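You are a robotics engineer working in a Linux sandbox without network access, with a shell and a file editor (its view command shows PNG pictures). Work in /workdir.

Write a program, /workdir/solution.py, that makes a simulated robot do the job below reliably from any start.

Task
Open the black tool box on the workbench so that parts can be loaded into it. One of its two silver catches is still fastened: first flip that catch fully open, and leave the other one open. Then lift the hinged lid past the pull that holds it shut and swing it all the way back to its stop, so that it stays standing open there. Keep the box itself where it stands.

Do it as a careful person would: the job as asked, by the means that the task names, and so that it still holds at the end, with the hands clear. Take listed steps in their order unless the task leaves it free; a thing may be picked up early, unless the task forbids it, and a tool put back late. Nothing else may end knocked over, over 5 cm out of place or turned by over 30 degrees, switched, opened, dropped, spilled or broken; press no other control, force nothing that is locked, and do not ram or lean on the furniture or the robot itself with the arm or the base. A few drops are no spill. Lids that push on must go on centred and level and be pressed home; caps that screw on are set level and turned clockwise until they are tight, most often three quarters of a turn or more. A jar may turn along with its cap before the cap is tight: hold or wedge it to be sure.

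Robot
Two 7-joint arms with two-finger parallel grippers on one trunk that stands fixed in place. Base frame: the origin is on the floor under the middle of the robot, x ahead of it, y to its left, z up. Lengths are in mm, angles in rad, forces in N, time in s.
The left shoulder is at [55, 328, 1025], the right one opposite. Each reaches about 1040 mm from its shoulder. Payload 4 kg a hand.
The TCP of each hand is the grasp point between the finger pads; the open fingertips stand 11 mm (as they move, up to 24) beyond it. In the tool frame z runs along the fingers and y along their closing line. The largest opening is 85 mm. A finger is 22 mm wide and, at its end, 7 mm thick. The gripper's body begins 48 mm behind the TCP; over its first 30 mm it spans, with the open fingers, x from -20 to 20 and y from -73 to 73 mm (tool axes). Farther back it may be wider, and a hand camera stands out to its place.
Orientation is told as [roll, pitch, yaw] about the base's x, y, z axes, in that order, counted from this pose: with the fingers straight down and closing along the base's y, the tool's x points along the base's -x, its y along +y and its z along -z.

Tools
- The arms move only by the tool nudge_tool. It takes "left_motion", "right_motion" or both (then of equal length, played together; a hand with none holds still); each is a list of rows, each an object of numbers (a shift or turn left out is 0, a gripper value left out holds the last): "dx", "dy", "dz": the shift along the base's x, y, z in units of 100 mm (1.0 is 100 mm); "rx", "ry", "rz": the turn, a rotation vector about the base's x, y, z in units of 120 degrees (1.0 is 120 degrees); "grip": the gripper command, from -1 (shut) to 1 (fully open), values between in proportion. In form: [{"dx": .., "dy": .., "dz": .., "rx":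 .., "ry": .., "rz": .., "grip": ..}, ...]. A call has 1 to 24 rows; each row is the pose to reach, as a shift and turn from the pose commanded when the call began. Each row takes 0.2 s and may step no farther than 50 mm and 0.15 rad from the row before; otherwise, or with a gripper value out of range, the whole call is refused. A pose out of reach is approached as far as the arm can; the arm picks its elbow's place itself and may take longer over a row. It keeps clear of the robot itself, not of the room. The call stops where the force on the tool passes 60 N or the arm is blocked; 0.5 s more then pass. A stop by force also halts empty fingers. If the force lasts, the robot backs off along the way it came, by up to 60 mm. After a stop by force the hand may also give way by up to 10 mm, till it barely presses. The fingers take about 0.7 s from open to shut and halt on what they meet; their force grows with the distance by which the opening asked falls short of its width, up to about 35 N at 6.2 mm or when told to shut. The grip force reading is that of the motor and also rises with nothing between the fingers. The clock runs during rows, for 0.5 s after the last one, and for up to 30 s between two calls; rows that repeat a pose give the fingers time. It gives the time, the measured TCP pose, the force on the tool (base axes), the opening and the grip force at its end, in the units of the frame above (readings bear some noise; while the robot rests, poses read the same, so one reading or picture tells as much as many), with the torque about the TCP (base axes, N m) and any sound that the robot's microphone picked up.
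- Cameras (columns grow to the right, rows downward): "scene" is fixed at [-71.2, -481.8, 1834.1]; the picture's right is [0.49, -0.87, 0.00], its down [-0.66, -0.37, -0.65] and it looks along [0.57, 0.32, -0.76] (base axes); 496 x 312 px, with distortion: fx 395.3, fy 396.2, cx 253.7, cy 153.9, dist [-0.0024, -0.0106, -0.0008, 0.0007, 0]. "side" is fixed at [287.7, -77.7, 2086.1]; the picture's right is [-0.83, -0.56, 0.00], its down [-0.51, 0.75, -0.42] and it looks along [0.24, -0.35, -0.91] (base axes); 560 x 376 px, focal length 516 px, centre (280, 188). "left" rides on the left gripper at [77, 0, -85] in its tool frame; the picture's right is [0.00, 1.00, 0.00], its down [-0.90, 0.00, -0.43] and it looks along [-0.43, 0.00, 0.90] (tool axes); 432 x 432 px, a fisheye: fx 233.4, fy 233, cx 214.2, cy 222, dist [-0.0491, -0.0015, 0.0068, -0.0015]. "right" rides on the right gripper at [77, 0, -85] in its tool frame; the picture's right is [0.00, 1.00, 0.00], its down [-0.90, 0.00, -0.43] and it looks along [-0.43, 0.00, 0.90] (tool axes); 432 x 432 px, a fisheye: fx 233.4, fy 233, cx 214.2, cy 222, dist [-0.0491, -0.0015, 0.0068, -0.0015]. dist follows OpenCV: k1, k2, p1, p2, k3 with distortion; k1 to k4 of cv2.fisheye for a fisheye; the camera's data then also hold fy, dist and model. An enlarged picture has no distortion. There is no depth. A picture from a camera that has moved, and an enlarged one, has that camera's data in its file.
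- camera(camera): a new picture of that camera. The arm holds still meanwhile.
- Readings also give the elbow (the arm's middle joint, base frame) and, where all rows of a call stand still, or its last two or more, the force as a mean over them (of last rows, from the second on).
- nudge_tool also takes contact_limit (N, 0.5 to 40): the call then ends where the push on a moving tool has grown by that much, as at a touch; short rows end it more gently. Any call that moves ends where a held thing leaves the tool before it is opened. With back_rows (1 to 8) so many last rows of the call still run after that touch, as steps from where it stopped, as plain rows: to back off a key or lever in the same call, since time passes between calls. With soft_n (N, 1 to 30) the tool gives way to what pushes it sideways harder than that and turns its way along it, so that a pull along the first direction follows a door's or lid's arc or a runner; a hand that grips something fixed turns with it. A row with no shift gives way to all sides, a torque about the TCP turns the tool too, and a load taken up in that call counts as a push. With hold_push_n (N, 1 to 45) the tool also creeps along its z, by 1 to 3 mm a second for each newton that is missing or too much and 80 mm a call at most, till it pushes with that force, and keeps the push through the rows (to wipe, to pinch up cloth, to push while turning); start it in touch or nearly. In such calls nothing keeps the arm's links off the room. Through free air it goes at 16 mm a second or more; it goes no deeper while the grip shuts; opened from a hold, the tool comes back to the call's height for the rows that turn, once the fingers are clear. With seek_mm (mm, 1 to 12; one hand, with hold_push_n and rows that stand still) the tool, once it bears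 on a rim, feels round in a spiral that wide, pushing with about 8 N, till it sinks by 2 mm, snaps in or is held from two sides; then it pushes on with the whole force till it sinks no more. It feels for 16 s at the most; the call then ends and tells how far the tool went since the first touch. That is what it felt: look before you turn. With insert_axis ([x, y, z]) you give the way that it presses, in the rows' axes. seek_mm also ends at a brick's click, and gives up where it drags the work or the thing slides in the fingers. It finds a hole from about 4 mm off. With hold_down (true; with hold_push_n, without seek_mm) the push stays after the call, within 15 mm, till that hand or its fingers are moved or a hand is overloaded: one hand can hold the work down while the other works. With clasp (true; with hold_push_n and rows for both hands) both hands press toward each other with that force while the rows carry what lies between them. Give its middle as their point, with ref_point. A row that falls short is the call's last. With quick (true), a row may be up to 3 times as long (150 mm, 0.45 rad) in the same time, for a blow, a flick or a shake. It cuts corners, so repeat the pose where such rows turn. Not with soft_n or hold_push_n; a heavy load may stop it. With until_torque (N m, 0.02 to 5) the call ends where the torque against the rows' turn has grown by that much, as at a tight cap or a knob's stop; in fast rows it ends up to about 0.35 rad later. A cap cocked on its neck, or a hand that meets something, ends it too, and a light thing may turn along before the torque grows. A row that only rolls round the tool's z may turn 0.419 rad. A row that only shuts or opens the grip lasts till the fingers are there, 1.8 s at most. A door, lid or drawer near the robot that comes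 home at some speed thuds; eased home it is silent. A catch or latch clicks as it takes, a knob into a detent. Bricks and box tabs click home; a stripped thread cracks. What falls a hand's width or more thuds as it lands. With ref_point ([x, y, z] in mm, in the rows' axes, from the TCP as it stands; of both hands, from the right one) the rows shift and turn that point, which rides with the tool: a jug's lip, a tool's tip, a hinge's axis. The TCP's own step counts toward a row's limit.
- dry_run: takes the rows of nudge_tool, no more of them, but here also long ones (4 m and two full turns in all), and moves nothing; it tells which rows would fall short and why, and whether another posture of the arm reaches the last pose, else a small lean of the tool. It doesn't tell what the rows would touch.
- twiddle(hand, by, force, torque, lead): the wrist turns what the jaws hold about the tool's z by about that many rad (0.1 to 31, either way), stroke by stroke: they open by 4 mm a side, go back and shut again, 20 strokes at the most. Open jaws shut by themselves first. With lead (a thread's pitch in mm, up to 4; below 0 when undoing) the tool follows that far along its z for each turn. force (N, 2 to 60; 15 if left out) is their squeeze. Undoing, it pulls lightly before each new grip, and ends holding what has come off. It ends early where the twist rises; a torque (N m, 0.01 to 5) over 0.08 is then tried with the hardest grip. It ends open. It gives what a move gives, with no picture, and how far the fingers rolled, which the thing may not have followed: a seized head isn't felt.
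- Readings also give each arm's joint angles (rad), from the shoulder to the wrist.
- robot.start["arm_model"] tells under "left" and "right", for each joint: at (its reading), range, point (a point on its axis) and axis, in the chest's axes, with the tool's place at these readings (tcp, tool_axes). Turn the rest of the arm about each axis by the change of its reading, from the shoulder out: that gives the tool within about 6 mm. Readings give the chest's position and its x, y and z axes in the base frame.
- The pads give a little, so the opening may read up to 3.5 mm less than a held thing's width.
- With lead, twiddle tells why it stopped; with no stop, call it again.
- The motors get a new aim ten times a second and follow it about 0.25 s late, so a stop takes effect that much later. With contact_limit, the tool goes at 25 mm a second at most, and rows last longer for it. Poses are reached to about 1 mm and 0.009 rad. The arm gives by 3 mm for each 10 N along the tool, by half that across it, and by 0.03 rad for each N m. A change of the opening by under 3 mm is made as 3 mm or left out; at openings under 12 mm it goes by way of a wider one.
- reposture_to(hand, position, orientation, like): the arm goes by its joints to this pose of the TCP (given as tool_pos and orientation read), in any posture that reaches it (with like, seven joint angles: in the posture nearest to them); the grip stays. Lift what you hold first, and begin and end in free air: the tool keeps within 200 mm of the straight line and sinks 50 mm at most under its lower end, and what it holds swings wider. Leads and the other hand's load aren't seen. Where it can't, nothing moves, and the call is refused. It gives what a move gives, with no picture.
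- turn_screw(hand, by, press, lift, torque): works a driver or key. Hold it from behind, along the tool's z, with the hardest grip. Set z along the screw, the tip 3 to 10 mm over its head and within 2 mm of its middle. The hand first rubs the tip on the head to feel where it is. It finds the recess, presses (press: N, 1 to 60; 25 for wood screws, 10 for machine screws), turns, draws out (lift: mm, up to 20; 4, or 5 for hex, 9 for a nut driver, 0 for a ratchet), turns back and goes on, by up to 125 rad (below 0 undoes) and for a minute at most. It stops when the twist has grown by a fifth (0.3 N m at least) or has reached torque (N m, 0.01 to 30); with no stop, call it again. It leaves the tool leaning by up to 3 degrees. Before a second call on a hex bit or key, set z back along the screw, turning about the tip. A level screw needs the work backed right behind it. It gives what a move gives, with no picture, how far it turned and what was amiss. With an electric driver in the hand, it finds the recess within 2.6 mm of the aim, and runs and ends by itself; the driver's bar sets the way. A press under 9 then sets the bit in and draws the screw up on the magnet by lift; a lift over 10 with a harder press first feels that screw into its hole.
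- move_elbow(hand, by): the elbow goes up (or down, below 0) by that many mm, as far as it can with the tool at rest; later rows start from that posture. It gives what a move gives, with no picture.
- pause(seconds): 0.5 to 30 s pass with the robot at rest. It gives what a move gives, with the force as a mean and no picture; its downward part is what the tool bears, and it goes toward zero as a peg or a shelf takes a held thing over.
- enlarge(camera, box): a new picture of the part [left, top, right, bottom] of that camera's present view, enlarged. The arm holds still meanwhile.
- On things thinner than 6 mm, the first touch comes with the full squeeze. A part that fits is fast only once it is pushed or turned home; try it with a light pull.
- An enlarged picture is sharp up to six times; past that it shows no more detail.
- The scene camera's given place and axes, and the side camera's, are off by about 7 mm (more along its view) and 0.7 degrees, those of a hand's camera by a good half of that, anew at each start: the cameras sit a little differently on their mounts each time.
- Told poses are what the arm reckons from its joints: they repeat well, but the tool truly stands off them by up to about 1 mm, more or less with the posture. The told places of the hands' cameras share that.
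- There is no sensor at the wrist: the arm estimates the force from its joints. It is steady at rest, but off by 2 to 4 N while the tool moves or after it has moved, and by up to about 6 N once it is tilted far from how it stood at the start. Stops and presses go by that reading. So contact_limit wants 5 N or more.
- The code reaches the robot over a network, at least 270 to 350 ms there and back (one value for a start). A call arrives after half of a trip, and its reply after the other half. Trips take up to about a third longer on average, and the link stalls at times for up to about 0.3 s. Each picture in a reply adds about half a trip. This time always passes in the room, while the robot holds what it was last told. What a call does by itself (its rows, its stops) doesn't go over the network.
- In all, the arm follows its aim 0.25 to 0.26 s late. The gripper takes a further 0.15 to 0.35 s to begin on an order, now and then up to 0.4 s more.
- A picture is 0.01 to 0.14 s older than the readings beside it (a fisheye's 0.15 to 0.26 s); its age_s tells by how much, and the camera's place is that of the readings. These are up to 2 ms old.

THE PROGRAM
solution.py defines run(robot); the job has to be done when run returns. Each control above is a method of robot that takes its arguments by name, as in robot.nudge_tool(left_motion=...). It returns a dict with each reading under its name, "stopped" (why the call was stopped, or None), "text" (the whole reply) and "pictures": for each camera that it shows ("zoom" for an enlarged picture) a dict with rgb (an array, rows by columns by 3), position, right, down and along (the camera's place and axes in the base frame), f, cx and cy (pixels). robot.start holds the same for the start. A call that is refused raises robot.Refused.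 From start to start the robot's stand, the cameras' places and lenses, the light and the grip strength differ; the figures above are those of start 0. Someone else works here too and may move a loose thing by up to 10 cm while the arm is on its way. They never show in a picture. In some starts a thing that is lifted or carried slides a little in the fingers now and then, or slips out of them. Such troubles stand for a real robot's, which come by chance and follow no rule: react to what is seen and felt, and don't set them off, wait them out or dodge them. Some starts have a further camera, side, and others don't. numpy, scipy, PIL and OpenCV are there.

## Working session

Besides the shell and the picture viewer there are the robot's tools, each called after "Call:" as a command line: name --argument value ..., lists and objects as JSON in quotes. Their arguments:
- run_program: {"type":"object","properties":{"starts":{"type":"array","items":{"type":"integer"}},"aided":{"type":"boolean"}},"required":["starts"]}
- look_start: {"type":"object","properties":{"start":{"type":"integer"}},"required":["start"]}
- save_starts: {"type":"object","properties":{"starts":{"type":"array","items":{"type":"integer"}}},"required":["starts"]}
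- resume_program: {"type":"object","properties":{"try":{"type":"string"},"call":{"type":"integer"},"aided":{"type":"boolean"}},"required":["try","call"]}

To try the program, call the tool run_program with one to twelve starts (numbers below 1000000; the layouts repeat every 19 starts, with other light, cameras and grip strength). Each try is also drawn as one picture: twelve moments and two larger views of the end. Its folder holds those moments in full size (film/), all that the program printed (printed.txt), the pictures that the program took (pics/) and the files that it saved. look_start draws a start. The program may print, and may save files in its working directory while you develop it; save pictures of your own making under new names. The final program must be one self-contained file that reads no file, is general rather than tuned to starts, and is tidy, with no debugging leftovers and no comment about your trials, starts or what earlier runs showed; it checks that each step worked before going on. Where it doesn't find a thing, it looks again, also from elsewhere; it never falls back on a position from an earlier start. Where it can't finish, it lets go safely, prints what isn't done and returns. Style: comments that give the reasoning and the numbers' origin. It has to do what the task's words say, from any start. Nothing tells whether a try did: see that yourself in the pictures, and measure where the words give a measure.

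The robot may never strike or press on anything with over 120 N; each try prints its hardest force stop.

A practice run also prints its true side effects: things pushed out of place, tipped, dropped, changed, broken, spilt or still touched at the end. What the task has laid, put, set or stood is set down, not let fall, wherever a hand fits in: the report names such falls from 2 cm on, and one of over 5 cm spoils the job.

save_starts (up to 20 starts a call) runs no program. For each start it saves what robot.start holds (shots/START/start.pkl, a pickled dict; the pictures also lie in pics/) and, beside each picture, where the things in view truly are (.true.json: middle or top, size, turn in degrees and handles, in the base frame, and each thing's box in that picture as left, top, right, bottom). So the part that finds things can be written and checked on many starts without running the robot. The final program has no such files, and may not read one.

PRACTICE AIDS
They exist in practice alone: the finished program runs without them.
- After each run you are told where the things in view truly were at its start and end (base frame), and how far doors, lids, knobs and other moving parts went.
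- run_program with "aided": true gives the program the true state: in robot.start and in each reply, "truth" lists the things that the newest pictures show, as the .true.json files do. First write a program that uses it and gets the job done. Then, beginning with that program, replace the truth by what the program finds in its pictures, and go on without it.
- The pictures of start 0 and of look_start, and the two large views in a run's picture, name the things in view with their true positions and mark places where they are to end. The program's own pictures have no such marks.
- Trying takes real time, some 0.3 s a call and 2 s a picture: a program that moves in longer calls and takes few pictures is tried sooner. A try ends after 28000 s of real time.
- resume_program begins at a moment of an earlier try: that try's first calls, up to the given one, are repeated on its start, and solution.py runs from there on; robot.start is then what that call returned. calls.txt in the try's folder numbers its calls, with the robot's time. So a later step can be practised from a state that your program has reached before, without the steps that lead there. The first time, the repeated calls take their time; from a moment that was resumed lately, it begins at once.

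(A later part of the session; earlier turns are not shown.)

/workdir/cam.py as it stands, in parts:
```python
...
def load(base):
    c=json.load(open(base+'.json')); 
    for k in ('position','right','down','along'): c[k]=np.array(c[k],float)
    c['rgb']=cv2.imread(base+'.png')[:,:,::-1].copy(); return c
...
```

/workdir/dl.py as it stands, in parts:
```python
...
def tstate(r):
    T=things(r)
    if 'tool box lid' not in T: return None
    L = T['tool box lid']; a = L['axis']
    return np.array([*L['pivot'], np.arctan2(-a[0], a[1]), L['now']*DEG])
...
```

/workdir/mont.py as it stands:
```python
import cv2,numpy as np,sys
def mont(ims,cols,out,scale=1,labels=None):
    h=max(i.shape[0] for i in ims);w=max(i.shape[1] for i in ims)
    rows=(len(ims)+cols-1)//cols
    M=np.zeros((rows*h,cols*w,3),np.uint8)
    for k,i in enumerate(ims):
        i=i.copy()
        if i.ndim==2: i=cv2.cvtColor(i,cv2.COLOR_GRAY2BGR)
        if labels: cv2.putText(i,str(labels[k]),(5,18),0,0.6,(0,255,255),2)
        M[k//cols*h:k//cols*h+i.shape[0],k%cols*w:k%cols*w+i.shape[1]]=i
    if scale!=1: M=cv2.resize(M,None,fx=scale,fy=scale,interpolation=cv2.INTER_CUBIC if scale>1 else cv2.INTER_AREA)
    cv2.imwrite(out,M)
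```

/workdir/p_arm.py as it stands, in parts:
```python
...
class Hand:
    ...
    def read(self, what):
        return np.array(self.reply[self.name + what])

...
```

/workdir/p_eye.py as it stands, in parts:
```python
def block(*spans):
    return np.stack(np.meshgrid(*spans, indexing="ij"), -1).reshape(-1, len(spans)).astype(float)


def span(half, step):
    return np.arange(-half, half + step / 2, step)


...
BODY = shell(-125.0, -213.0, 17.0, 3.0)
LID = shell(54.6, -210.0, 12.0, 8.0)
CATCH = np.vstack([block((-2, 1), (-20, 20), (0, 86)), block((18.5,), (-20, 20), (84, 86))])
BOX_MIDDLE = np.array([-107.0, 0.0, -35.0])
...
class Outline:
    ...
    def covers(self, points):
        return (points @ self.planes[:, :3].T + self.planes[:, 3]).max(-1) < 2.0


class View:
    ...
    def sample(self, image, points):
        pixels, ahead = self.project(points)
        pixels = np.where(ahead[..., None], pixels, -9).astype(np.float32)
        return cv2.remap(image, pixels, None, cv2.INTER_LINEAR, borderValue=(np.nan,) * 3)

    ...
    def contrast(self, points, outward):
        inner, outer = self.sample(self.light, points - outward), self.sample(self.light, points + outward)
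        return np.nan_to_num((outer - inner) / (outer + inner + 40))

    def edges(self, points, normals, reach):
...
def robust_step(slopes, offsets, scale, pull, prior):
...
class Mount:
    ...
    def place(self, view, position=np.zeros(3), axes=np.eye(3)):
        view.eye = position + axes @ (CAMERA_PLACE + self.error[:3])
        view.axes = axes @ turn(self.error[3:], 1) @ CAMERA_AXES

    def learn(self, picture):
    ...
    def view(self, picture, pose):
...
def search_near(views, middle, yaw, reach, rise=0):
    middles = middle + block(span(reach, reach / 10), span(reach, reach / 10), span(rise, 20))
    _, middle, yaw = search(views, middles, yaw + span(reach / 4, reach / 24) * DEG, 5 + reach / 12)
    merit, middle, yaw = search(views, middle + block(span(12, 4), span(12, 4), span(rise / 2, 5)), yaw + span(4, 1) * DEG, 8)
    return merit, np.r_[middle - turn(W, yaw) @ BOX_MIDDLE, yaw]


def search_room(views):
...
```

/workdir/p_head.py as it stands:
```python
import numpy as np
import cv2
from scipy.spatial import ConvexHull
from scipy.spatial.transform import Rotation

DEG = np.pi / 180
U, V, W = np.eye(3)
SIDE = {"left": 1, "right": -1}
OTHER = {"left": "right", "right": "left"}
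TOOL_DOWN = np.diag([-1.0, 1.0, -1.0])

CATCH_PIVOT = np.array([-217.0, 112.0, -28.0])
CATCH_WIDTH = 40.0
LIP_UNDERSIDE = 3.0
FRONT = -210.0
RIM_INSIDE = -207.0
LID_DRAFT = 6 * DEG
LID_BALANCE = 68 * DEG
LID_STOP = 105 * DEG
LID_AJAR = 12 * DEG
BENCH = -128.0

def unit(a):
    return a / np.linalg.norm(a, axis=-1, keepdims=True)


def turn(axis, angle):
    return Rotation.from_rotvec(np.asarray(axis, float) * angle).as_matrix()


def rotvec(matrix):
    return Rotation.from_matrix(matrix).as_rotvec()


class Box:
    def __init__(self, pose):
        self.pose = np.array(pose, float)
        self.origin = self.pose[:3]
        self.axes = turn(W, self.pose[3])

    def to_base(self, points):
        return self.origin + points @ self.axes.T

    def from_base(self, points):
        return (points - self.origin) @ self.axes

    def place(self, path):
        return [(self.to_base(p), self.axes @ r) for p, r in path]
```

```bash
cd /workdir && cat > p_fit.py <<'E'


def box_edges(view, state):
    box = Box(state[:4])
    body, lid = (Outline(box.to_base(solid), view.eye) for solid in (BODY, LID @ turn(V, state[4]).T))
    points, normals = np.vstack([lid.points, body.points]), np.vstack([lid.normals, body.normals])
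    on_lid = np.arange(len(points)) < len(lid.points)
    seen = ~np.where(on_lid, body.covers(points), lid.covers(points))
    seen &= np.isfinite(view.sample(view.light, points[None])[0])
    return points[seen], normals[seen], on_lid[seen]


class Tracker:
    def __init__(self):
        self.state = np.zeros(11)
        self.covariance = np.diag(np.r_[np.zeros(4), 0.1 * DEG, [0.4 * DEG] * 6] ** 2)

    @property
    def box(self):
        return Box(self.state[:4])

    def loosened(self, level, upright=0.0, lid=0.0):
        return self.covariance + np.diag(np.r_[level, level, upright, level / 250, lid, np.zeros(6)] ** 2)

    def restart(self, pose):
        self.state[:5] = *pose, 0
        self.covariance = self.loosened(30, 30)

    def fit(self, view, hand, guess, prior, reaches):
        tilt = slice(5, 8) if hand.side > 0 else slice(8, 11)
        position, axes = hand.pose()
        state = guess.copy()
        for reach in reaches:
            hand.mount.place(view, position, axes @ turn(state[tilt], 1))
            points, normals, on_lid = box_edges(view, state)
            if len(points) < 30:
                return 0.0, guess, prior
            offsets, pixel = view.edges(points, normals, reach)
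            moment = np.cross(points - state[:3], normals)
            slopes = np.zeros((len(points), 11))
            slopes[:, :5] = np.column_stack([normals, moment @ W, on_lid * (moment @ turn(W, state[3]) @ V)])
            slopes[:, tilt] = -np.cross(points - position, normals) @ axes
            slopes /= pixel[:, None]
            step, covariance = robust_step(slopes, offsets, reach / 2.5, guess - state, prior)
            state += step
        return np.sum(np.abs(offsets - slopes @ step) < 1.5) / max(len(points), 80), state, covariance

    def find_box(self, view, hand):
        kept = self.fit(view, hand, self.state, self.loosened(1.0, 0.7), (6, 4, 3, 2))
        guess = self.state.copy()
        guess[:4] = search_near([view], self.box.to_base(BOX_MIDDLE), guess[3], 120, 40 * (self.covariance[2, 2] > 25))[1]
        moved = self.fit(view, hand, guess, self.loosened(30, 0.7), (12, 8, 5, 3, 2))
        self.dbg = (kept[0], moved[0])
        return self.accept(*(moved if moved[0] > kept[0] + 0.1 else kept))

    def find_lid(self, view, hand):
        def merit(angle):
            points, normals, on_lid = box_edges(view, np.r_[self.state[:4], angle])
            return view.contrast(points[None], 5 * normals).sum() / max(len(points), 80)

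        guess = self.state.copy()
        guess[4] = max(np.arange(0, 110, 2) * DEG, key=merit)
        self.dbg = guess[4] / DEG
        return self.accept(*self.fit(view, hand, guess, self.loosened(1.5, 0.7, 5 * DEG), (8, 5, 3, 2)))

    def accept(self, share, state, covariance):
        self.share = share
        if share > 0.5:
            self.state, self.covariance = state, covariance
        return share > 0.5

    def catch_angle(self, view, side):
        box, pivot = self.box, CATCH_PIVOT * [1, side, 1]
        shifts = block(span(2, 1), span(2, 1), (0,)) @ box.axes.T

        def merit(angle):
            line = Outline(box.to_base(pivot + CATCH @ turn(V, -angle).T), view.eye, 0.008)
            outward = 1.5 * line.normals * np.linalg.norm(line.points - view.eye, axis=1)[:, None] / view.focal[0]
            inner, outer = (view.sample(view.rgb, line.points + shifts[:, None] + s * outward) for s in (-1, 1))
            change = np.nan_to_num(np.linalg.norm(outer - inner, axis=-1))
            return (change / (change + 30)).mean(1).max()

        scores = [(merit(angle), angle) for angle in np.arange(0, 97, 3) * DEG]
        self.dbg = scores
        return max(scores)
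E
cat > f9.py <<'E'
exec(open('p_head.py').read()+open('p_paths.py').read()+open('p_eye.py').read()+open('p_fit.py').read()+open('dl.py').read())
import sys,time
class H:
    def __init__(s,n): s.side=SIDE[n]; s.mount=Mount()
    def pose(s): return s.p
for path in sys.argv[1:]:
    D=pickle.load(open(path+'/dump.pkl','rb')); st=D[0]['reply']; hands={n:H(n) for n in SIDE}
    for n in SIDE: hands[n].mount.learn(st['pictures'][n])
    T=Tracker(); T.restart(search_room([View(st['pictures']['scene'])])[1])
    lifter=[e['cam'] for e in D if e['tag']=='lip_mid'][0]
    for d in D:
        if d['cam'] not in SIDE or d['tag'] in('raised','astride','ajar_near','lid_near_shut') or (d['tag']=='ajar' and d['cam']==lifter) or (d['tag'] in('taken','balance') and d['cam']!=lifter): continue
        h=hands[d['cam']]; h.p=d['pose']; t0=time.time(); v=h.mount.view(d['reply']['pictures'][d['cam']],h.p); t=tstate(d['reply'])
        ok=T.find_box(v,h) if t[4]<.01 else T.find_lid(v,h)
        tgt=np.array([-210,-112,45.]) if d['tag'][:5] in('surve','catch') else np.array([-210,0,0.]) if t[4]<.01 else turn(V,t[4])@[-210,0,0]
        e=Box(t[:4]).from_base(T.box.to_base(tgt))-tgt
        o=f"{path[-1]} {d['cam'][0]} {d['tag']:16s} {T.share:.2f} {np.round(T.dbg,2)} err {e.round(1)} yaw {(T.state[3]-t[3])/DEG:.1f} lid {(T.state[4]-t[4])/DEG:.1f}"
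        if d['tag'] in('survey','catch_far','catch_clear','catch_after_mid','lip_far','end','taken'):
            for sd in (1,-1):
                m,a=T.catch_angle(v,sd); other=max(s for s,b in T.dbg if abs(b-a)>15*DEG); o+=f" | {a/DEG:.0f} {m:.2f}/{other:.2f}"
        print(o,flush=True)
E
(python3 f9.py runs/009_start{3,4,5} > v/o1.txt 2>&1 & python3 f9.py runs/009_start{6,7,8} > v/o2.txt 2>&1; wait); cat v/o1.txt v/o2.txt
```

```text
3 r survey           0.91 [0.63 0.91] err [ 0.3 -3.3  0.7] yaw 0.3 lid 0.0 | 96 0.57/0.55 | 0 0.72/0.48
3 r catch_far        0.86 [0.86 0.84] err [ 0.4 -2.  -0.6] yaw 0.5 lid 0.0 | 90 0.48/0.48 | 0 0.80/0.38
3 r catch_mid        0.83 [0.83 0.81] err [ 0.8 -0.8  0. ] yaw 0.4 lid 0.0
3 r catch_near       0.66 [0.66 0.66] err [ 0.6 -0.3 -0.2] yaw 0.4 lid 0.0
3 r catch_clear      0.70 [0.7 0.7] err [ 1.3 -0.  -0.6] yaw 0.2 lid 0.0 | 90 0.48/0.34 | 84 0.55/0.42
3 r catch_after_mid  0.82 [0.82 0.81] err [ 1.3 -0.5  0.3] yaw 0.0 lid 0.0 | 87 0.48/0.43 | 90 0.59/0.52
3 r catch_after_far  0.84 [0.84 0.87] err [ 1.7 -0.7  0.7] yaw 0.0 lid 0.0
3 r lid_far          0.80 [0.8 0.8] err [ 1.1 -1.5  0.6] yaw -0.1 lid 0.0
3 l lip_far          0.86 [0.86 0.86] err [0.3 0.1 0.8] yaw -0.3 lid 0.0 | 27 0.32/0.30 | 84 0.64/0.53
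3 l lip_mid          0.83 [0.83 0.84] err [0.5 0.9 0. ] yaw -0.3 lid 0.0
3 l lip_near         0.47 [0.47 0.35] err [0.5 0.9 0. ] yaw -0.3 lid 0.0
3 r ajar             0.84 8.0 err [-2.1 -1.1 -0.3] yaw -0.3 lid -0.2
3 l taken            0.60 12.0 err [-1.6  0.6 -0.1] yaw -0.5 lid -5.2 | 96 0.44/0.44 | 90 0.68/0.62
3 l balance          0.78 70.0 err [-1.3 -1.2 -1. ] yaw -0.3 lid 0.5
3 l end              0.87 108.0 err [-0.9 -2.4 -1.3] yaw -0.4 lid 0.5 | 96 0.42/0.42 | 90 0.66/0.58
3 r end              0.72 90.0 err [ 0.8 -2.9 -1.5] yaw -0.3 lid -14.8 | 96 0.00/0.00 | 96 0.00/0.00
4 r survey           0.92 [0.92 0.92] err [ 0.3 -0.6  2.3] yaw -0.4 lid 0.0 | 96 0.61/0.54 | 0 0.72/0.54
4 r catch_far        0.80 [0.8  0.82] err [ 0.7 -2.   1.7] yaw -0.2 lid 0.0 | 93 0.48/0.46 | 0 0.78/0.54
4 r catch_mid        0.74 [0.74 0.77] err [ 1.8 -1.3  2.3] yaw -0.1 lid -0.0
4 r catch_near       0.89 [0.89 0.87] err [ 1.6 -1.   1.6] yaw -0.2 lid 0.0
4 r catch_clear      0.73 [0.73 0.73] err [ 1.5 -3.1  0.6] yaw 0.4 lid 0.0 | 90 0.44/0.40 | 81 0.56/0.51
4 r catch_after_mid  0.78 [0.78 0.78] err [ 2.  -2.3  1. ] yaw 0.1 lid 0.0 | 93 0.53/0.46 | 96 0.51/0.47
4 r catch_after_far  0.77 [0.77 0.79] err [ 1.8 -2.3  0.9] yaw 0.1 lid 0.0
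4 l lid_far          0.83 [0.83 0.84] err [ 1.  -1.6  0.6] yaw 0.2 lid 0.0
4 r lip_far          0.92 [0.92 0.92] err [ 0.  -2.3  1.2] yaw 0.3 lid 0.0 | 45 0.45/0.41 | 30 0.50/0.38
4 r lip_mid          0.94 [0.94 0.94] err [-0.  -2.6  1.1] yaw 0.3 lid 0.0
4 r lip_near         0.84 [0.84 0.85] err [ 0.3 -1.9  0.9] yaw 0.2 lid 0.0
4 l ajar             0.83 4.0 err [ 0.2 -2.5  1. ] yaw 0.2 lid -2.5
4 r taken            0.72 18.0 err [-0.8 -2.4  0.7] yaw 0.2 lid 0.0 | 87 0.47/0.45 | 9 0.47/0.46
4 r balance          0.81 70.0 err [-0.5 -1.5 -0.4] yaw 0.2 lid 0.3
4 r end              0.85 106.0 err [-0.3 -0.5 -1. ] yaw 0.2 lid 0.4 | 87 0.55/0.44 | 33 0.49/0.45
4 l end              0.85 108.0 err [ 1.  -0.8 -1.4] yaw -0.1 lid 5.0 | 96 0.00/0.00 | 96 0.00/0.00
5 r survey           0.93 [0.25 0.93] err [2.7 1.  1.7] yaw 0.6 lid 0.0 | 96 0.58/0.55 | 0 0.71/0.50
5 r catch_far        0.91 [0.91 0.93] err [1.8 1.5 1.2] yaw 0.4 lid 0.0 | 87 0.57/0.43 | 0 0.82/0.60
5 r catch_mid        0.89 [0.89 0.91] err [2.1 1.4 0.9] yaw 0.3 lid -0.0
5 r catch_near       0.75 [0.75 0.74] err [1.2 1.2 0. ] yaw 0.2 lid 0.0
5 r catch_clear      0.68 [0.68 0.7 ] err [ 1.7  0.3 -0.9] yaw 0.5 lid 0.0 | 90 0.41/0.40 | 75 0.53/0.46
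5 r catch_after_mid  0.83 [0.83 0.84] err [ 1.8  0.7 -0.5] yaw 0.3 lid 0.0 | 6 0.43/0.41 | 21 0.54/0.48
5 r catch_after_far  0.87 [0.87 0.88] err [ 1.4  1.3 -0.1] yaw 0.2 lid 0.0
5 l lid_far          0.87 [0.87 0.84] err [ 1.   1.2 -0.1] yaw 0.3 lid 0.0
5 r lip_far          0.89 [0.89 0.9 ] err [ 0.6  0.6 -0. ] yaw 0.3 lid 0.0 | 6 0.42/0.41 | 30 0.48/0.39
5 r lip_mid          0.94 [0.94 0.93] err [0.8 0.1 1. ] yaw 0.4 lid 0.0
5 r lip_near         0.81 [0.81 0.81] err [ 0.5  0.5 -0.1] yaw 0.3 lid 0.0
5 l ajar             0.83 10.0 err [-0.   0.8 -0.1] yaw 0.3 lid -2.7
5 r taken            0.71 16.0 err [ 0.1  0.4 -0.2] yaw 0.3 lid 0.3 | 90 0.51/0.43 | 12 0.50/0.47
5 r balance          0.82 70.0 err [ 0.6  1.2 -1.1] yaw 0.3 lid 0.4
5 r end              0.87 106.0 err [ 0.7  2.7 -1.5] yaw 0.4 lid 0.4 | 87 0.59/0.43 | 33 0.47/0.45
5 l end              0.88 94.0 err [ 1.9  2.1 -0.7] yaw 0.3 lid -2.9 | 96 0.00/0.00 | 96 0.00/0.00
6 r survey           0.93 [0.93 0.92] err [1.6 1.1 3. ] yaw 0.2 lid -0.0 | 96 0.61/0.55 | 0 0.74/0.58
6 r catch_far        0.85 [0.85 0.87] err [2.1 1.7 2.4] yaw 0.4 lid -0.0 | 3 0.49/0.48 | 0 0.81/0.45
6 r catch_mid        0.87 [0.87 0.86] err [1.  0.9 1.1] yaw 0.4 lid 0.0
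6 r catch_near       0.62 [0.62 0.64] err [1.1 0.3 0.5] yaw 0.4 lid 0.0
6 r catch_clear      0.68 [0.68 0.7 ] err [ 1.4 -0.6  0.2] yaw 0.4 lid 0.0 | 90 0.50/0.34 | 84 0.58/0.44
6 r catch_after_mid  0.80 [0.8 0.8] err [0.9 0.8 0.9] yaw -0.0 lid 0.0 | 90 0.53/0.46 | 96 0.67/0.63
6 r catch_after_far  0.83 [0.83 0.85] err [2.1 0.7 1.5] yaw -0.0 lid 0.0
6 r lid_far          0.81 [0.81 0.81] err [ 1.  -1.3  0.4] yaw -0.1 lid 0.1
6 l lip_far          0.88 [0.88 0.87] err [0.3 0.8 0.7] yaw -0.3 lid 0.1 | 27 0.33/0.31 | 87 0.66/0.59
6 l lip_mid          0.87 [0.87 0.85] err [-0.2  1.   0. ] yaw -0.3 lid 0.1
6 l lip_near         0.49 [0.49 0.19] err [-0.2  1.   0. ] yaw -0.3 lid 0.1
6 r ajar             0.81 12.0 err [-0.5 -0.3  0.2] yaw -0.3 lid 0.2
6 l taken            0.64 12.0 err [0.3 0.7 0.5] yaw -0.4 lid -4.7 | 12 0.47/0.42 | 12 0.64/0.63
6 l balance          0.79 70.0 err [ 0.6 -1.1  0.2] yaw -0.2 lid 0.5
6 l end              0.86 108.0 err [ 0.8 -2.  -0. ] yaw -0.3 lid -0.2 | 96 0.41/0.40 | 84 0.66/0.63
6 r end              0.73 92.0 err [ 1.4 -2.8 -0.3] yaw -0.3 lid -14.3 | 96 0.00/0.00 | 96 0.00/0.00
7 r survey           0.91 [0.58 0.91] err [-1.1 -1.4 -0.4] yaw -0.3 lid 0.0 | 90 0.58/0.49 | 0 0.74/0.50
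7 r catch_far        0.82 [0.82 0.85] err [ 0.2 -1.9 -0.6] yaw -0.2 lid 0.0 | 78 0.52/0.51 | 0 0.78/0.55
7 r catch_mid        0.77 [0.77 0.79] err [ 1.1 -0.9 -0.5] yaw -0.1 lid 0.0
7 r catch_near       0.89 [0.89 0.89] err [ 0.9 -1.2 -0.7] yaw -0.2 lid 0.0
7 r catch_clear      0.71 [0.71 0.7 ] err [ 0.2 -0.9 -1.1] yaw -0.0 lid 0.0 | 90 0.44/0.40 | 81 0.56/0.51
7 r catch_after_mid  0.81 [0.81 0.82] err [-0.4 -1.1 -1.2] yaw -0.1 lid 0.0 | 90 0.50/0.46 | 96 0.54/0.51
7 r catch_after_far  0.80 [0.8  0.82] err [ 0.1 -0.7 -0.8] yaw -0.2 lid 0.0
7 l lid_far          0.85 [0.85 0.84] err [ 0.4  0.2 -0.4] yaw -0.1 lid 0.0
7 r lip_far          0.90 [0.9  0.91] err [-0.7  0.4 -0.1] yaw -0.0 lid 0.0 | 6 0.42/0.41 | 27 0.50/0.40
7 r lip_mid          0.93 [0.93 0.94] err [-0.5 -0.2  0. ] yaw 0.1 lid 0.1
7 r lip_near         0.78 [0.78 0.78] err [0.1 0.4 0.6] yaw 0.0 lid 0.0
7 l ajar             0.86 12.0 err [-0.3  0.9  0.5] yaw 0.0 lid -1.5
7 r taken            0.79 16.0 err [-0.7  0.3 -0. ] yaw -0.1 lid -0.2 | 90 0.50/0.46 | 12 0.53/0.48
7 r balance          0.83 72.0 err [-0.   0.5 -1.4] yaw -0.2 lid 0.6
7 r end              0.84 108.0 err [ 0.2  0.9 -1.9] yaw -0.1 lid 0.5 | 87 0.58/0.45 | 93 0.49/0.47
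7 l end              0.86 108.0 err [ 1.  -0.  -1.9] yaw -0.3 lid 2.5 | 96 0.00/0.00 | 96 0.00/0.00
8 r survey           0.94 [0.53 0.94] err [3.2 1.  5.2] yaw -0.1 lid -0.0 | 96 0.63/0.52 | 0 0.74/0.59
8 r catch_far        0.92 [0.92 0.93] err [2.2 0.6 4.5] yaw -0.3 lid -0.0 | 84 0.59/0.49 | 0 0.83/0.69
8 r catch_mid        0.87 [0.87 0.88] err [1.7 1.4 3.5] yaw -0.1 lid -0.0
8 r catch_near       0.78 [0.78 0.82] err [1.  0.5 2. ] yaw -0.2 lid -0.0
8 r catch_clear      0.71 [0.71 0.66] err [ 0.9 -0.2  1.2] yaw 0.1 lid -0.0 | 93 0.46/0.43 | 78 0.55/0.46
8 r catch_after_mid  0.85 [0.85 0.86] err [ 1.4 -0.5  1.1] yaw -0.0 lid -0.0 | 21 0.48/0.43 | 21 0.56/0.50
8 r catch_after_far  0.86 [0.86 0.86] err [1.1 0.2 1.4] yaw -0.1 lid -0.0
8 l lid_far          0.84 [0.84 0.87] err [1.  0.4 1.4] yaw -0.2 lid -0.0
8 r lip_far          0.93 [0.93 0.93] err [0.5 1.1 2.4] yaw -0.2 lid 0.0 | 9 0.43/0.40 | 30 0.50/0.38
8 r lip_mid          0.95 [0.95 0.96] err [0.2 0.2 1.9] yaw -0.1 lid 0.0
8 r lip_near         0.83 [0.83 0.82] err [0.3 0.3 1. ] yaw -0.3 lid 0.0
8 l ajar             0.85 6.0 err [-0.7  1.2  1.1] yaw -0.4 lid -2.2
8 r taken            0.72 20.0 err [0.2 0.2 1.2] yaw -0.3 lid 0.3 | 90 0.52/0.42 | 12 0.52/0.50
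8 r balance          0.79 72.0 err [0.6 0.  0.7] yaw -0.3 lid 0.1
8 r end              0.87 104.0 err [0.7 0.2 0.3] yaw -0.2 lid -0.2 | 90 0.58/0.41 | 36 0.47/0.44
8 l end              0.93 100.0 err [0.8 1.1 0.7] yaw -0.3 lid -1.7 | 96 0.00/0.00 | 96 0.00/0.00
```

```bash
cd /workdir && ls -la && cat p_head.py p_paths.py
```

```text
total 481440
drwxr-xr-x  7 agent agent      4096 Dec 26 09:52 .
drwxr-xr-x 22 root  root       4096 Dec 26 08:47 ..
-rw-r--r--  1 agent agent      1651 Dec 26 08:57 cam.py
-rw-r--r--  1 agent agent 492810681 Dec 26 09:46 data.pkl
-rw-r--r--  1 agent agent      1607 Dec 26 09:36 dl.py
-rw-r--r--  1 agent agent      1098 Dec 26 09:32 f1.py
-rw-r--r--  1 agent agent       895 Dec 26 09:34 f2.py
-rw-r--r--  1 agent agent      1778 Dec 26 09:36 f3.py
-rw-r--r--  1 agent agent      2340 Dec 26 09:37 f4.py
-rw-r--r--  1 agent agent       425 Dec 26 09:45 f5.py
-rw-r--r--  1 agent agent      2993 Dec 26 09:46 f6.py
-rw-r--r--  1 agent agent      1166 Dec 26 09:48 f7.py
-rw-r--r--  1 agent agent       591 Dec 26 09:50 f8.py
-rw-r--r--  1 agent agent      1620 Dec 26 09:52 f9.py
-rw-r--r--  1 agent agent      1127 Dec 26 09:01 kin.py
-rw-r--r--  1 agent agent      4385 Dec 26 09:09 lib.py
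-rwxr-xr-x  1 agent agent        63 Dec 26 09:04 mk.sh
-rw-r--r--  1 agent agent       611 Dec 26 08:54 mont.py
-rw-r--r--  1 agent agent      7076 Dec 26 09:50 old_eye.py
-rw-r--r--  1 agent agent      5057 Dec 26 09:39 p_aided.py
-rw-r--r--  1 agent agent      5653 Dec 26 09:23 p_arm.py
-rw-r--r--  1 agent agent      8904 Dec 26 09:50 p_eye.py
-rw-r--r--  1 agent agent      3962 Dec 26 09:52 p_fit.py
-rw-r--r--  1 agent agent      1157 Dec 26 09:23 p_head.py
-rw-r--r--  1 agent agent      3091 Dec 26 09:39 p_paths.py
drwxr-xr-x  2 agent agent      4096 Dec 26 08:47 pics
drwxr-xr-x 17 agent agent      4096 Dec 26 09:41 runs
drwxr-xr-x 21 agent agent      4096 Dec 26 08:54 shots
-rw-r--r--  1 agent agent     14958 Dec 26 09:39 solution.py
drwxr-xr-x  3 agent agent      4096 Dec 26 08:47 start0
-rw-r--r--  1 agent agent       960 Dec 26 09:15 t1.py
-rw-r--r--  1 agent agent       777 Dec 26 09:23 t2.py
-rw-r--r--  1 agent agent      1741 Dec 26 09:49 t3.py
drwxr-xr-x  2 agent agent      4096 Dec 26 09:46 v
-rw-r--r--  1 agent agent       370 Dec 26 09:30 vd.py
import numpy as np
import cv2
from scipy.spatial import ConvexHull
from scipy.spatial.transform import Rotation

DEG = np.pi / 180
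U, V, W = np.eye(3)
SIDE = {"left": 1, "right": -1}
OTHER = {"left": "right", "right": "left"}
TOOL_DOWN = np.diag([-1.0, 1.0, -1.0])

CATCH_PIVOT = np.array([-217.0, 112.0, -28.0])
CATCH_WIDTH = 40.0
LIP_UNDERSIDE = 3.0
FRONT = -210.0
RIM_INSIDE = -207.0
LID_DRAFT = 6 * DEG
LID_BALANCE = 68 * DEG
LID_STOP = 105 * DEG
LID_AJAR = 12 * DEG
BENCH = -128.0

def unit(a):
    return a / np.linalg.norm(a, axis=-1, keepdims=True)


def turn(axis, angle):
    return Rotation.from_rotvec(np.asarray(axis, float) * angle).as_matrix()


def rotvec(matrix):
    return Rotation.from_matrix(matrix).as_rotvec()


class Box:
    def __init__(self, pose):
        self.pose = np.array(pose, float)
        self.origin = self.pose[:3]
        self.axes = turn(W, self.pose[3])

    def to_base(self, points):
        return self.origin + points @ self.axes.T

    def from_base(self, points):
        return (points - self.origin) @ self.axes

    def place(self, path):
        return [(self.to_base(p), self.axes @ r) for p, r in path]


def attitude(pitch, yaw=0.0, camera_side=0):
    lean = turn(V, pitch)
    up = lean @ W
    z = turn(up, yaw) @ lean @ U
    x = camera_side * np.cross(up, z) if camera_side else up
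    return np.column_stack([x, np.cross(z, x), z])


def backed(pose, by, rise=0.0):
    return pose[0] - by * pose[1][:, 2] + rise * W, pose[1]


class CatchMoves:
    def __init__(self, side, pitch):
        pivot = CATCH_PIVOT * [1, side, 1]
        r = attitude(pitch)
        p = pivot + [11.0, 0, 76.0] - 22.5 * r[:, 2] - 11 * r[:, 0]
        self.grasp = (p, r)
        self.far, self.mid, self.near = (backed(self.grasp, d) for d in (190, 110, 40))
        pinch = pivot + [1.0, 0, 80.0]
        self.arc = []
        for angle in np.linspace(0, 91, 38)[1:] * DEG:
            follow = turn(V, -min(angle, 32 * DEG))
            self.arc.append((pivot + turn(V, -angle) @ (pinch - pivot) + follow @ (p - pinch), follow @ r))
        self.clear = backed(self.arc[-1], 25, 45)
        self.route = [self.far, self.near, self.grasp] + self.arc[2::3] + [self.clear, self.mid, self.far]


class LipMoves:
    def __init__(self, side, pitch, yaw):
        r = attitude(pitch, -side * yaw)
        corner = np.array([FRONT - 0.5 - 7 * np.sin(yaw), 12.0 * side, LIP_UNDERSIDE])
        offset = -24 * r[:, 2] - 11 * r[:, 0]
        self.under = (corner - 7 * W + offset, r)
        self.far, self.mid, self.near = backed(self.under, 170, 130), backed(self.under, 100, 70), backed(self.under, 35, 0)
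        self.arc = [(turn(V, a) @ corner + offset, r) for a in np.linspace(0, LID_AJAR, 13)]
        self.clear = backed(self.arc[-1], 50, -15)
        self.park = (self.far[0] + 130 * side * V, r)
        self.route = [self.far, self.mid, self.near, self.under, self.arc[-1], self.clear, self.park]


class LidMoves:
    def __init__(self, side, along, yaw):
        self.side, self.along, self.yaw = side, along, yaw
        self.inside = backed(self.under_rim(LID_AJAR), 0, -12)
        self.near = backed(self.inside, 70)
        self.far = backed(self.inside, 170, 130)
        self.take = [self.under_rim(a) for a in (LID_AJAR, LID_AJAR + 6 * DEG)]
        angles = np.r_[np.arange(20, 62, 2) * DEG, np.linspace(62 * DEG, LID_BALANCE, 9)]
        self.swing = [self.under_rim(a) for a in angles]
        self.arc = self.carry(LID_BALANCE)
        self.clear = backed(self.arc[-1], 110, 20)
        self.route = [self.far, self.near, self.inside] + self.swing[::4] + self.arc[::4] + [self.arc[-1], self.clear]

    def under_rim(self, angle):
        pitch = 20 * DEG
        r = attitude(pitch, -self.side * self.yaw, self.side)
        rim = turn(V, angle) @ [RIM_INSIDE, self.side * self.along, 0]
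        return rim + 9 * r[:, 2] + 42.5 * turn(V, pitch) @ W, r

    def astride(self, angle):
        r = attitude(angle - 90 * DEG + LID_DRAFT, -self.side * self.yaw, self.side)
        rim = turn(V, angle) @ [RIM_INSIDE, self.side * self.along, 0]
        return rim - 6 * r[:, 2], r

    def carry(self, start):
        return [self.astride(a) for a in np.linspace(start, LID_STOP - 1 * DEG, 24)]
```

```bash
cd /workdir && cat p_arm.py p_aided.py
```

```text
class Kinematics:
    def __init__(self, start, hand):
        model = start["arm_model"][hand]
        chest, axes = np.array(start["chest position"]), np.array(start["chest axes"])
        self.at, self.limits = np.array(model["at"]), np.array(model["range"])
        self.points = chest + np.array(model["point"]) @ axes
        self.axes = unit(np.array(model["axis"]) @ axes)
        self.tcp = chest + np.array(model["tcp"]) @ axes
        self.tool = (np.array(model["tool_axes"]) @ axes).T

    def forward(self, q):
        r = np.tile(np.eye(3), (len(q), 1, 1))
        t = np.zeros((len(q), 3))
        points, axes = [], []
        for i in range(7):
            points.append(r @ self.points[i] + t)
            axes.append(r @ self.axes[i])
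            r = r @ turn(self.axes[i], q[:, i, None] - self.at[i])
            t = points[-1] - r @ self.points[i]
        return r @ self.tcp + t, r @ self.tool, np.stack(points, 1), np.stack(axes, 1)

    def solve(self, pose, q, steps):
        for _ in range(steps):
            tcp, r, points, axes = self.forward(q)
            error = np.hstack([(pose[0] - tcp) / 300, rotvec(pose[1] @ r.transpose(0, 2, 1))])
            jt = np.concatenate([np.cross(axes, tcp[:, None] - points) / 300, axes], 2)
            normal = jt.transpose(0, 2, 1) @ jt + 0.002 * np.eye(6)
            dq = (jt @ np.linalg.solve(normal, error[..., None]))[..., 0]
            dq /= np.maximum(1, np.abs(dq).max(1, keepdims=True) / 0.4)
            q = np.clip(q + dq, *self.limits.T)
        return q, np.linalg.norm(error, axis=1), points


def subdivide(start, path, step, swing):
    poses = []
    for p, r in path:
        shift, spin = p - start[0], rotvec(r @ start[1].T)
        n = int(np.ceil(max(np.linalg.norm(shift) / step, np.linalg.norm(spin) / swing, 1e-6)))
        poses += [(start[0] + shift * k / n, turn(spin, k / n) @ start[1]) for k in range(1, n + 1)]
        start = (p, r)
    return poses


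class Hand:
    def __init__(self, robot, name):
        self.robot, self.name, self.side = robot, name, SIDE[name]
        self.kinematics = Kinematics(robot.start, name)
        self.reply = robot.start
        self.aim = self.pose()

    def read(self, what):
        return np.array(self.reply[self.name + what])

    def pose(self):
        return self.read("_tool_pos"), Rotation.from_euler("xyz", self.read("_orientation")).as_matrix() @ TOOL_DOWN

    def rows(self, poses, **extra):
        rows = []
        for p, r in poses:
            values = np.r_[(p - self.aim[0]) / 100, rotvec(r @ self.aim[1].T) / (120 * DEG)]
            rows.append(dict(zip(("dx", "dy", "dz", "rx", "ry", "rz"), values.tolist()), **extra))
        return {self.name + "_motion": rows}

    def move(self, path, step=30.0, **options):
        poses = subdivide(self.aim, path, step, min(0.12, step / 60))
        for i in range(0, len(poses), 24):
            part = poses[i:i + 24]
            self.reply = self.robot.nudge_tool(**self.rows(part), **options)
            self.aim = part[-1]
            if self.reply["stopped"] or np.linalg.norm(self.pose()[0] - self.aim[0]) > 12:
                self.aim = self.pose()
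                return False
        return True

    def grip(self, gap):
        self.reply = self.robot.nudge_tool(**self.rows([self.aim] * 3, grip=gap / 42.5 - 1))
        return float(self.read("_finger_gap"))

    def rate(self, box, route):
        kin = self.kinematics
        poses = box.place(route)
        poses = poses[:1] + subdivide(poses[0], poses[1:], 40, 0.15)
        seeds = np.random.default_rng(0).uniform(*(0.7 * kin.limits.T), (80, 7))
        first, error, _ = kin.solve(poses[0], seeds, 30)
        first = q = first[error < 0.003]
        if not len(q):
            return np.inf, None
        worst, travel = np.zeros(len(q)), np.zeros(len(q))
        for pose in poses:
            last = q
            q, error, points = kin.solve(pose, q, 4)
            travel += np.abs(q - last).sum(1)
            margin = np.minimum(q - kin.limits[:, 0], kin.limits[:, 1] - q)
            margin[:, 3] = np.minimum(margin[:, 3], q[:, 3] - 0.3)
            cost = 4 * np.exp(-margin / 0.2).sum(1) + np.where(error > 0.01, np.inf, 0)
            shoulder, elbow, wrist = points[:, 1], points[:, 3], points[:, 5]
            cost += np.maximum(0, shoulder[:, 2] + 250 - elbow[:, 2]) / 100
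            limb = box.from_base(np.linspace(elbow, wrist, 5))
            room = np.max([-340 - limb[..., 0], 330 - np.abs(limb[..., 1]), limb[..., 2] - BENCH - 240], 0)
            cost += np.maximum(0, 130 - room.min(0)) / 25
            worst = np.maximum(worst, cost)
        total = worst + 0.15 * travel + 0.15 * np.abs(first - self.read("_joint angles"))[:, :6].sum(1)
        return total.min(), first[total.argmin()]

    def choose(self, box, options):
        rated = [(*self.rate(box, moves.route), moves) for moves in options]
        return min(rated, key=lambda entry: entry[0])

    def take_posture(self, pose, joints):
        orientation = Rotation.from_matrix(pose[1] @ TOOL_DOWN).as_euler("xyz")
        self.reply = self.robot.reposture_to(hand=self.name, position=pose[0].tolist(),
                                             orientation=orientation.tolist(), like=joints.tolist())
        self.aim = pose


def catch_options(side):
    return [CatchMoves(side, pitch * DEG) for pitch in (38, 45, 55, 65)]


def lip_options(hand):
    return [LipMoves(hand.side, 22 * DEG, yaw * DEG) for yaw in (0, 15, 30)]


def lid_options(hand):
    return [LidMoves(hand.side, along, yaw * DEG) for along, yaw in ((160, 0), (160, 12), (160, 25), (62, 12), (62, 25))]

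import pickle
def things(r):
    t = r['truth']
    if isinstance(t, dict): t = t.get('things', t)
    return {x['name']: x for x in t}
def true_box(r):
    L = things(r)['tool box lid']; a = L['axis']
    return Box([*L['pivot'], np.arctan2(-a[0], a[1])])
def note(h, tag, box):
    r = h.reply; T = things(r); o = ''
    for k, n in (('tool box right catch', 'C'), ('tool box left catch', 'LC'), ('tool box lid', 'L')):
        if k in T: o += f" {n}={T[k]['now']}"
    if 'tool box lid' in T:
        b = true_box(r); o += f" moved={np.round(box.from_base(b.origin),1)} yaw={(b.pose[3]-box.pose[3])/DEG:.1f}"
    o += ' '.join(l for l in r['text'].split('\n') if any(w in l for w in ('sound', 'click', 'thud', 'heard')))
    print(tag, h.name, 't', r['time_s'], 'err', np.round((h.pose()[0]-h.aim[0]) @ box.axes, 1), 'F', np.round(h.read('_force') @ box.axes, 1), 'gap', h.read('_finger_gap'), o, r['stopped'] or '')
DUMP = []
HANDS = {}
def snap(robot, tag, *cams):
    for c in cams:
        r = robot.camera(camera=c)
        DUMP.append(dict(tag=tag, cam=c, reply={k: v for k, v in r.items()}, pose=HANDS[c].pose() if c in HANDS else None, aim=HANDS[c].aim if c in HANDS else None))
    pickle.dump(DUMP, open('dump.pkl', 'wb'))

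def run(robot):
    hands = {n: Hand(robot, n) for n in SIDE}
    HANDS.update(hands)
    DUMP.append(dict(tag='start', cam=None, reply=robot.start))
    box = box0 = true_box(robot.start)
    for h in hands.values():
        p, r = h.aim
        h.move([(np.r_[p[:2], max(p[2], 1250)], r)])
    rated = [(*h.choose(box, catch_options(-1)), h) for h in hands.values()]
    cost, q, m, h = min(rated, key=lambda e: e[0])
    print('catch', h.name, cost)
    go = lambda h, *path, **k: h.move(box.place(path), **k)
    snap(robot, 'raised', 'scene', 'left', 'right')
    survey = backed((np.array([FRONT, 0, 40.0]), attitude(50 * DEG)), 260)
    c, qs = h.rate(box, [survey, m.far]); print('survey', c)
    h.take_posture(box.place([survey])[0], qs); snap(robot, 'survey', h.name)
    h.take_posture(box.place([m.far])[0], q); note(h, 'far', box0); snap(robot, 'catch_far', h.name, 'scene')
    go(h, m.mid); snap(robot, 'catch_mid', h.name)
    go(h, m.near); snap(robot, 'catch_near', h.name)
    h.grip(60)
    go(h, m.grasp, step=8); note(h, 'grasp', box0)
    h.grip(0); note(h, 'pinch', box0)
    for a, b in ((0, 6), (6, 13), (13, 20), (20, 27), (27, 31), (31, 33), (33, 35), (35, 37)):
        go(h, *m.arc[a:b], step=8); note(h, 'arc %.0f' % (b * 91 / 37), box0)
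    h.grip(66); note(h, 'let go', box0); go(h, m.clear, step=10); h.grip(85); note(h, 'clear', box0); snap(robot, 'catch_clear', h.name)
    go(h, m.mid); snap(robot, 'catch_after_mid', h.name)
    go(h, m.far); snap(robot, 'catch_after_far', h.name, 'scene')
    lips = {n: h.choose(box, lip_options(h)) for n, h in hands.items()}
    lids = {n: h.choose(box, lid_options(h)) for n, h in hands.items()}
    n = min(SIDE, key=lambda n: lips[n][0] + lids[OTHER[n]][0])
    lifter, carrier = hands[n], hands[OTHER[n]]
    (c1, q1, lip), (c2, q2, lid) = lips[n], lids[OTHER[n]]
    print('lifter', n, c1, 'carrier', c2, lid.along, lid.yaw)
    order = [(carrier, lid.far, q2), (lifter, lip.far, q1)]
    if h is lifter: order.reverse()
    for g, pose, q in order:
        g.take_posture(box.place([pose])[0], q); note(g, 'far', box0)
    snap(robot, 'lid_far', carrier.name, 'scene'); snap(robot, 'lip_far', lifter.name)
    box = true_box(lifter.reply)
    go(carrier, lid.near); snap(robot, 'lid_near_shut', carrier.name); go(carrier, lid.far)
    go(lifter, lip.mid); snap(robot, 'lip_mid', lifter.name)
    go(lifter, lip.near); snap(robot, 'lip_near', lifter.name)
    lifter.grip(0)
    go(lifter, lip.under, step=5); note(lifter, 'under', box0)
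    go(lifter, *lip.arc, step=4); note(lifter, 'ajar', box0)
    snap(robot, 'ajar', lifter.name, carrier.name, 'scene')
    go(carrier, lid.near); note(carrier, 'near', box0); snap(robot, 'ajar_near', carrier.name)
    go(carrier, lid.inside, step=8); note(carrier, 'inside', box0)
    go(carrier, *lid.take, step=4); note(carrier, 'take', box0)
    go(lifter, lip.clear, step=10); go(lifter, lip.park); lifter.grip(85); note(lifter, 'park', box0)
    snap(robot, 'taken', lifter.name, carrier.name)
    for k in range(0, len(lid.swing), 6):
        go(carrier, *lid.swing[k:k+6], step=8); note(carrier, 'swing', box0)
    go(carrier, backed(lid.swing[-1], 12, -25), step=5); note(carrier, 'free', box0)
    snap(robot, 'balance', lifter.name, carrier.name, 'scene')
    go(carrier, backed(lid.arc[0], 20), lid.arc[0], step=8); note(carrier, 'astride', box0)
    snap(robot, 'astride', carrier.name)
    carrier.grip(20); note(carrier, 'g20', box0); carrier.grip(0); note(carrier, 'pinch', box0)
    for k in range(0, 24, 6):
        go(carrier, *lid.arc[k:k+6], step=8); note(carrier, 'carry', box0)
    carrier.grip(40); note(carrier, 'released', box0)
    go(carrier, lid.clear, step=15); carrier.grip(85); note(carrier, 'clear', box0)
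    snap(robot, 'end', lifter.name, carrier.name, 'scene')
```

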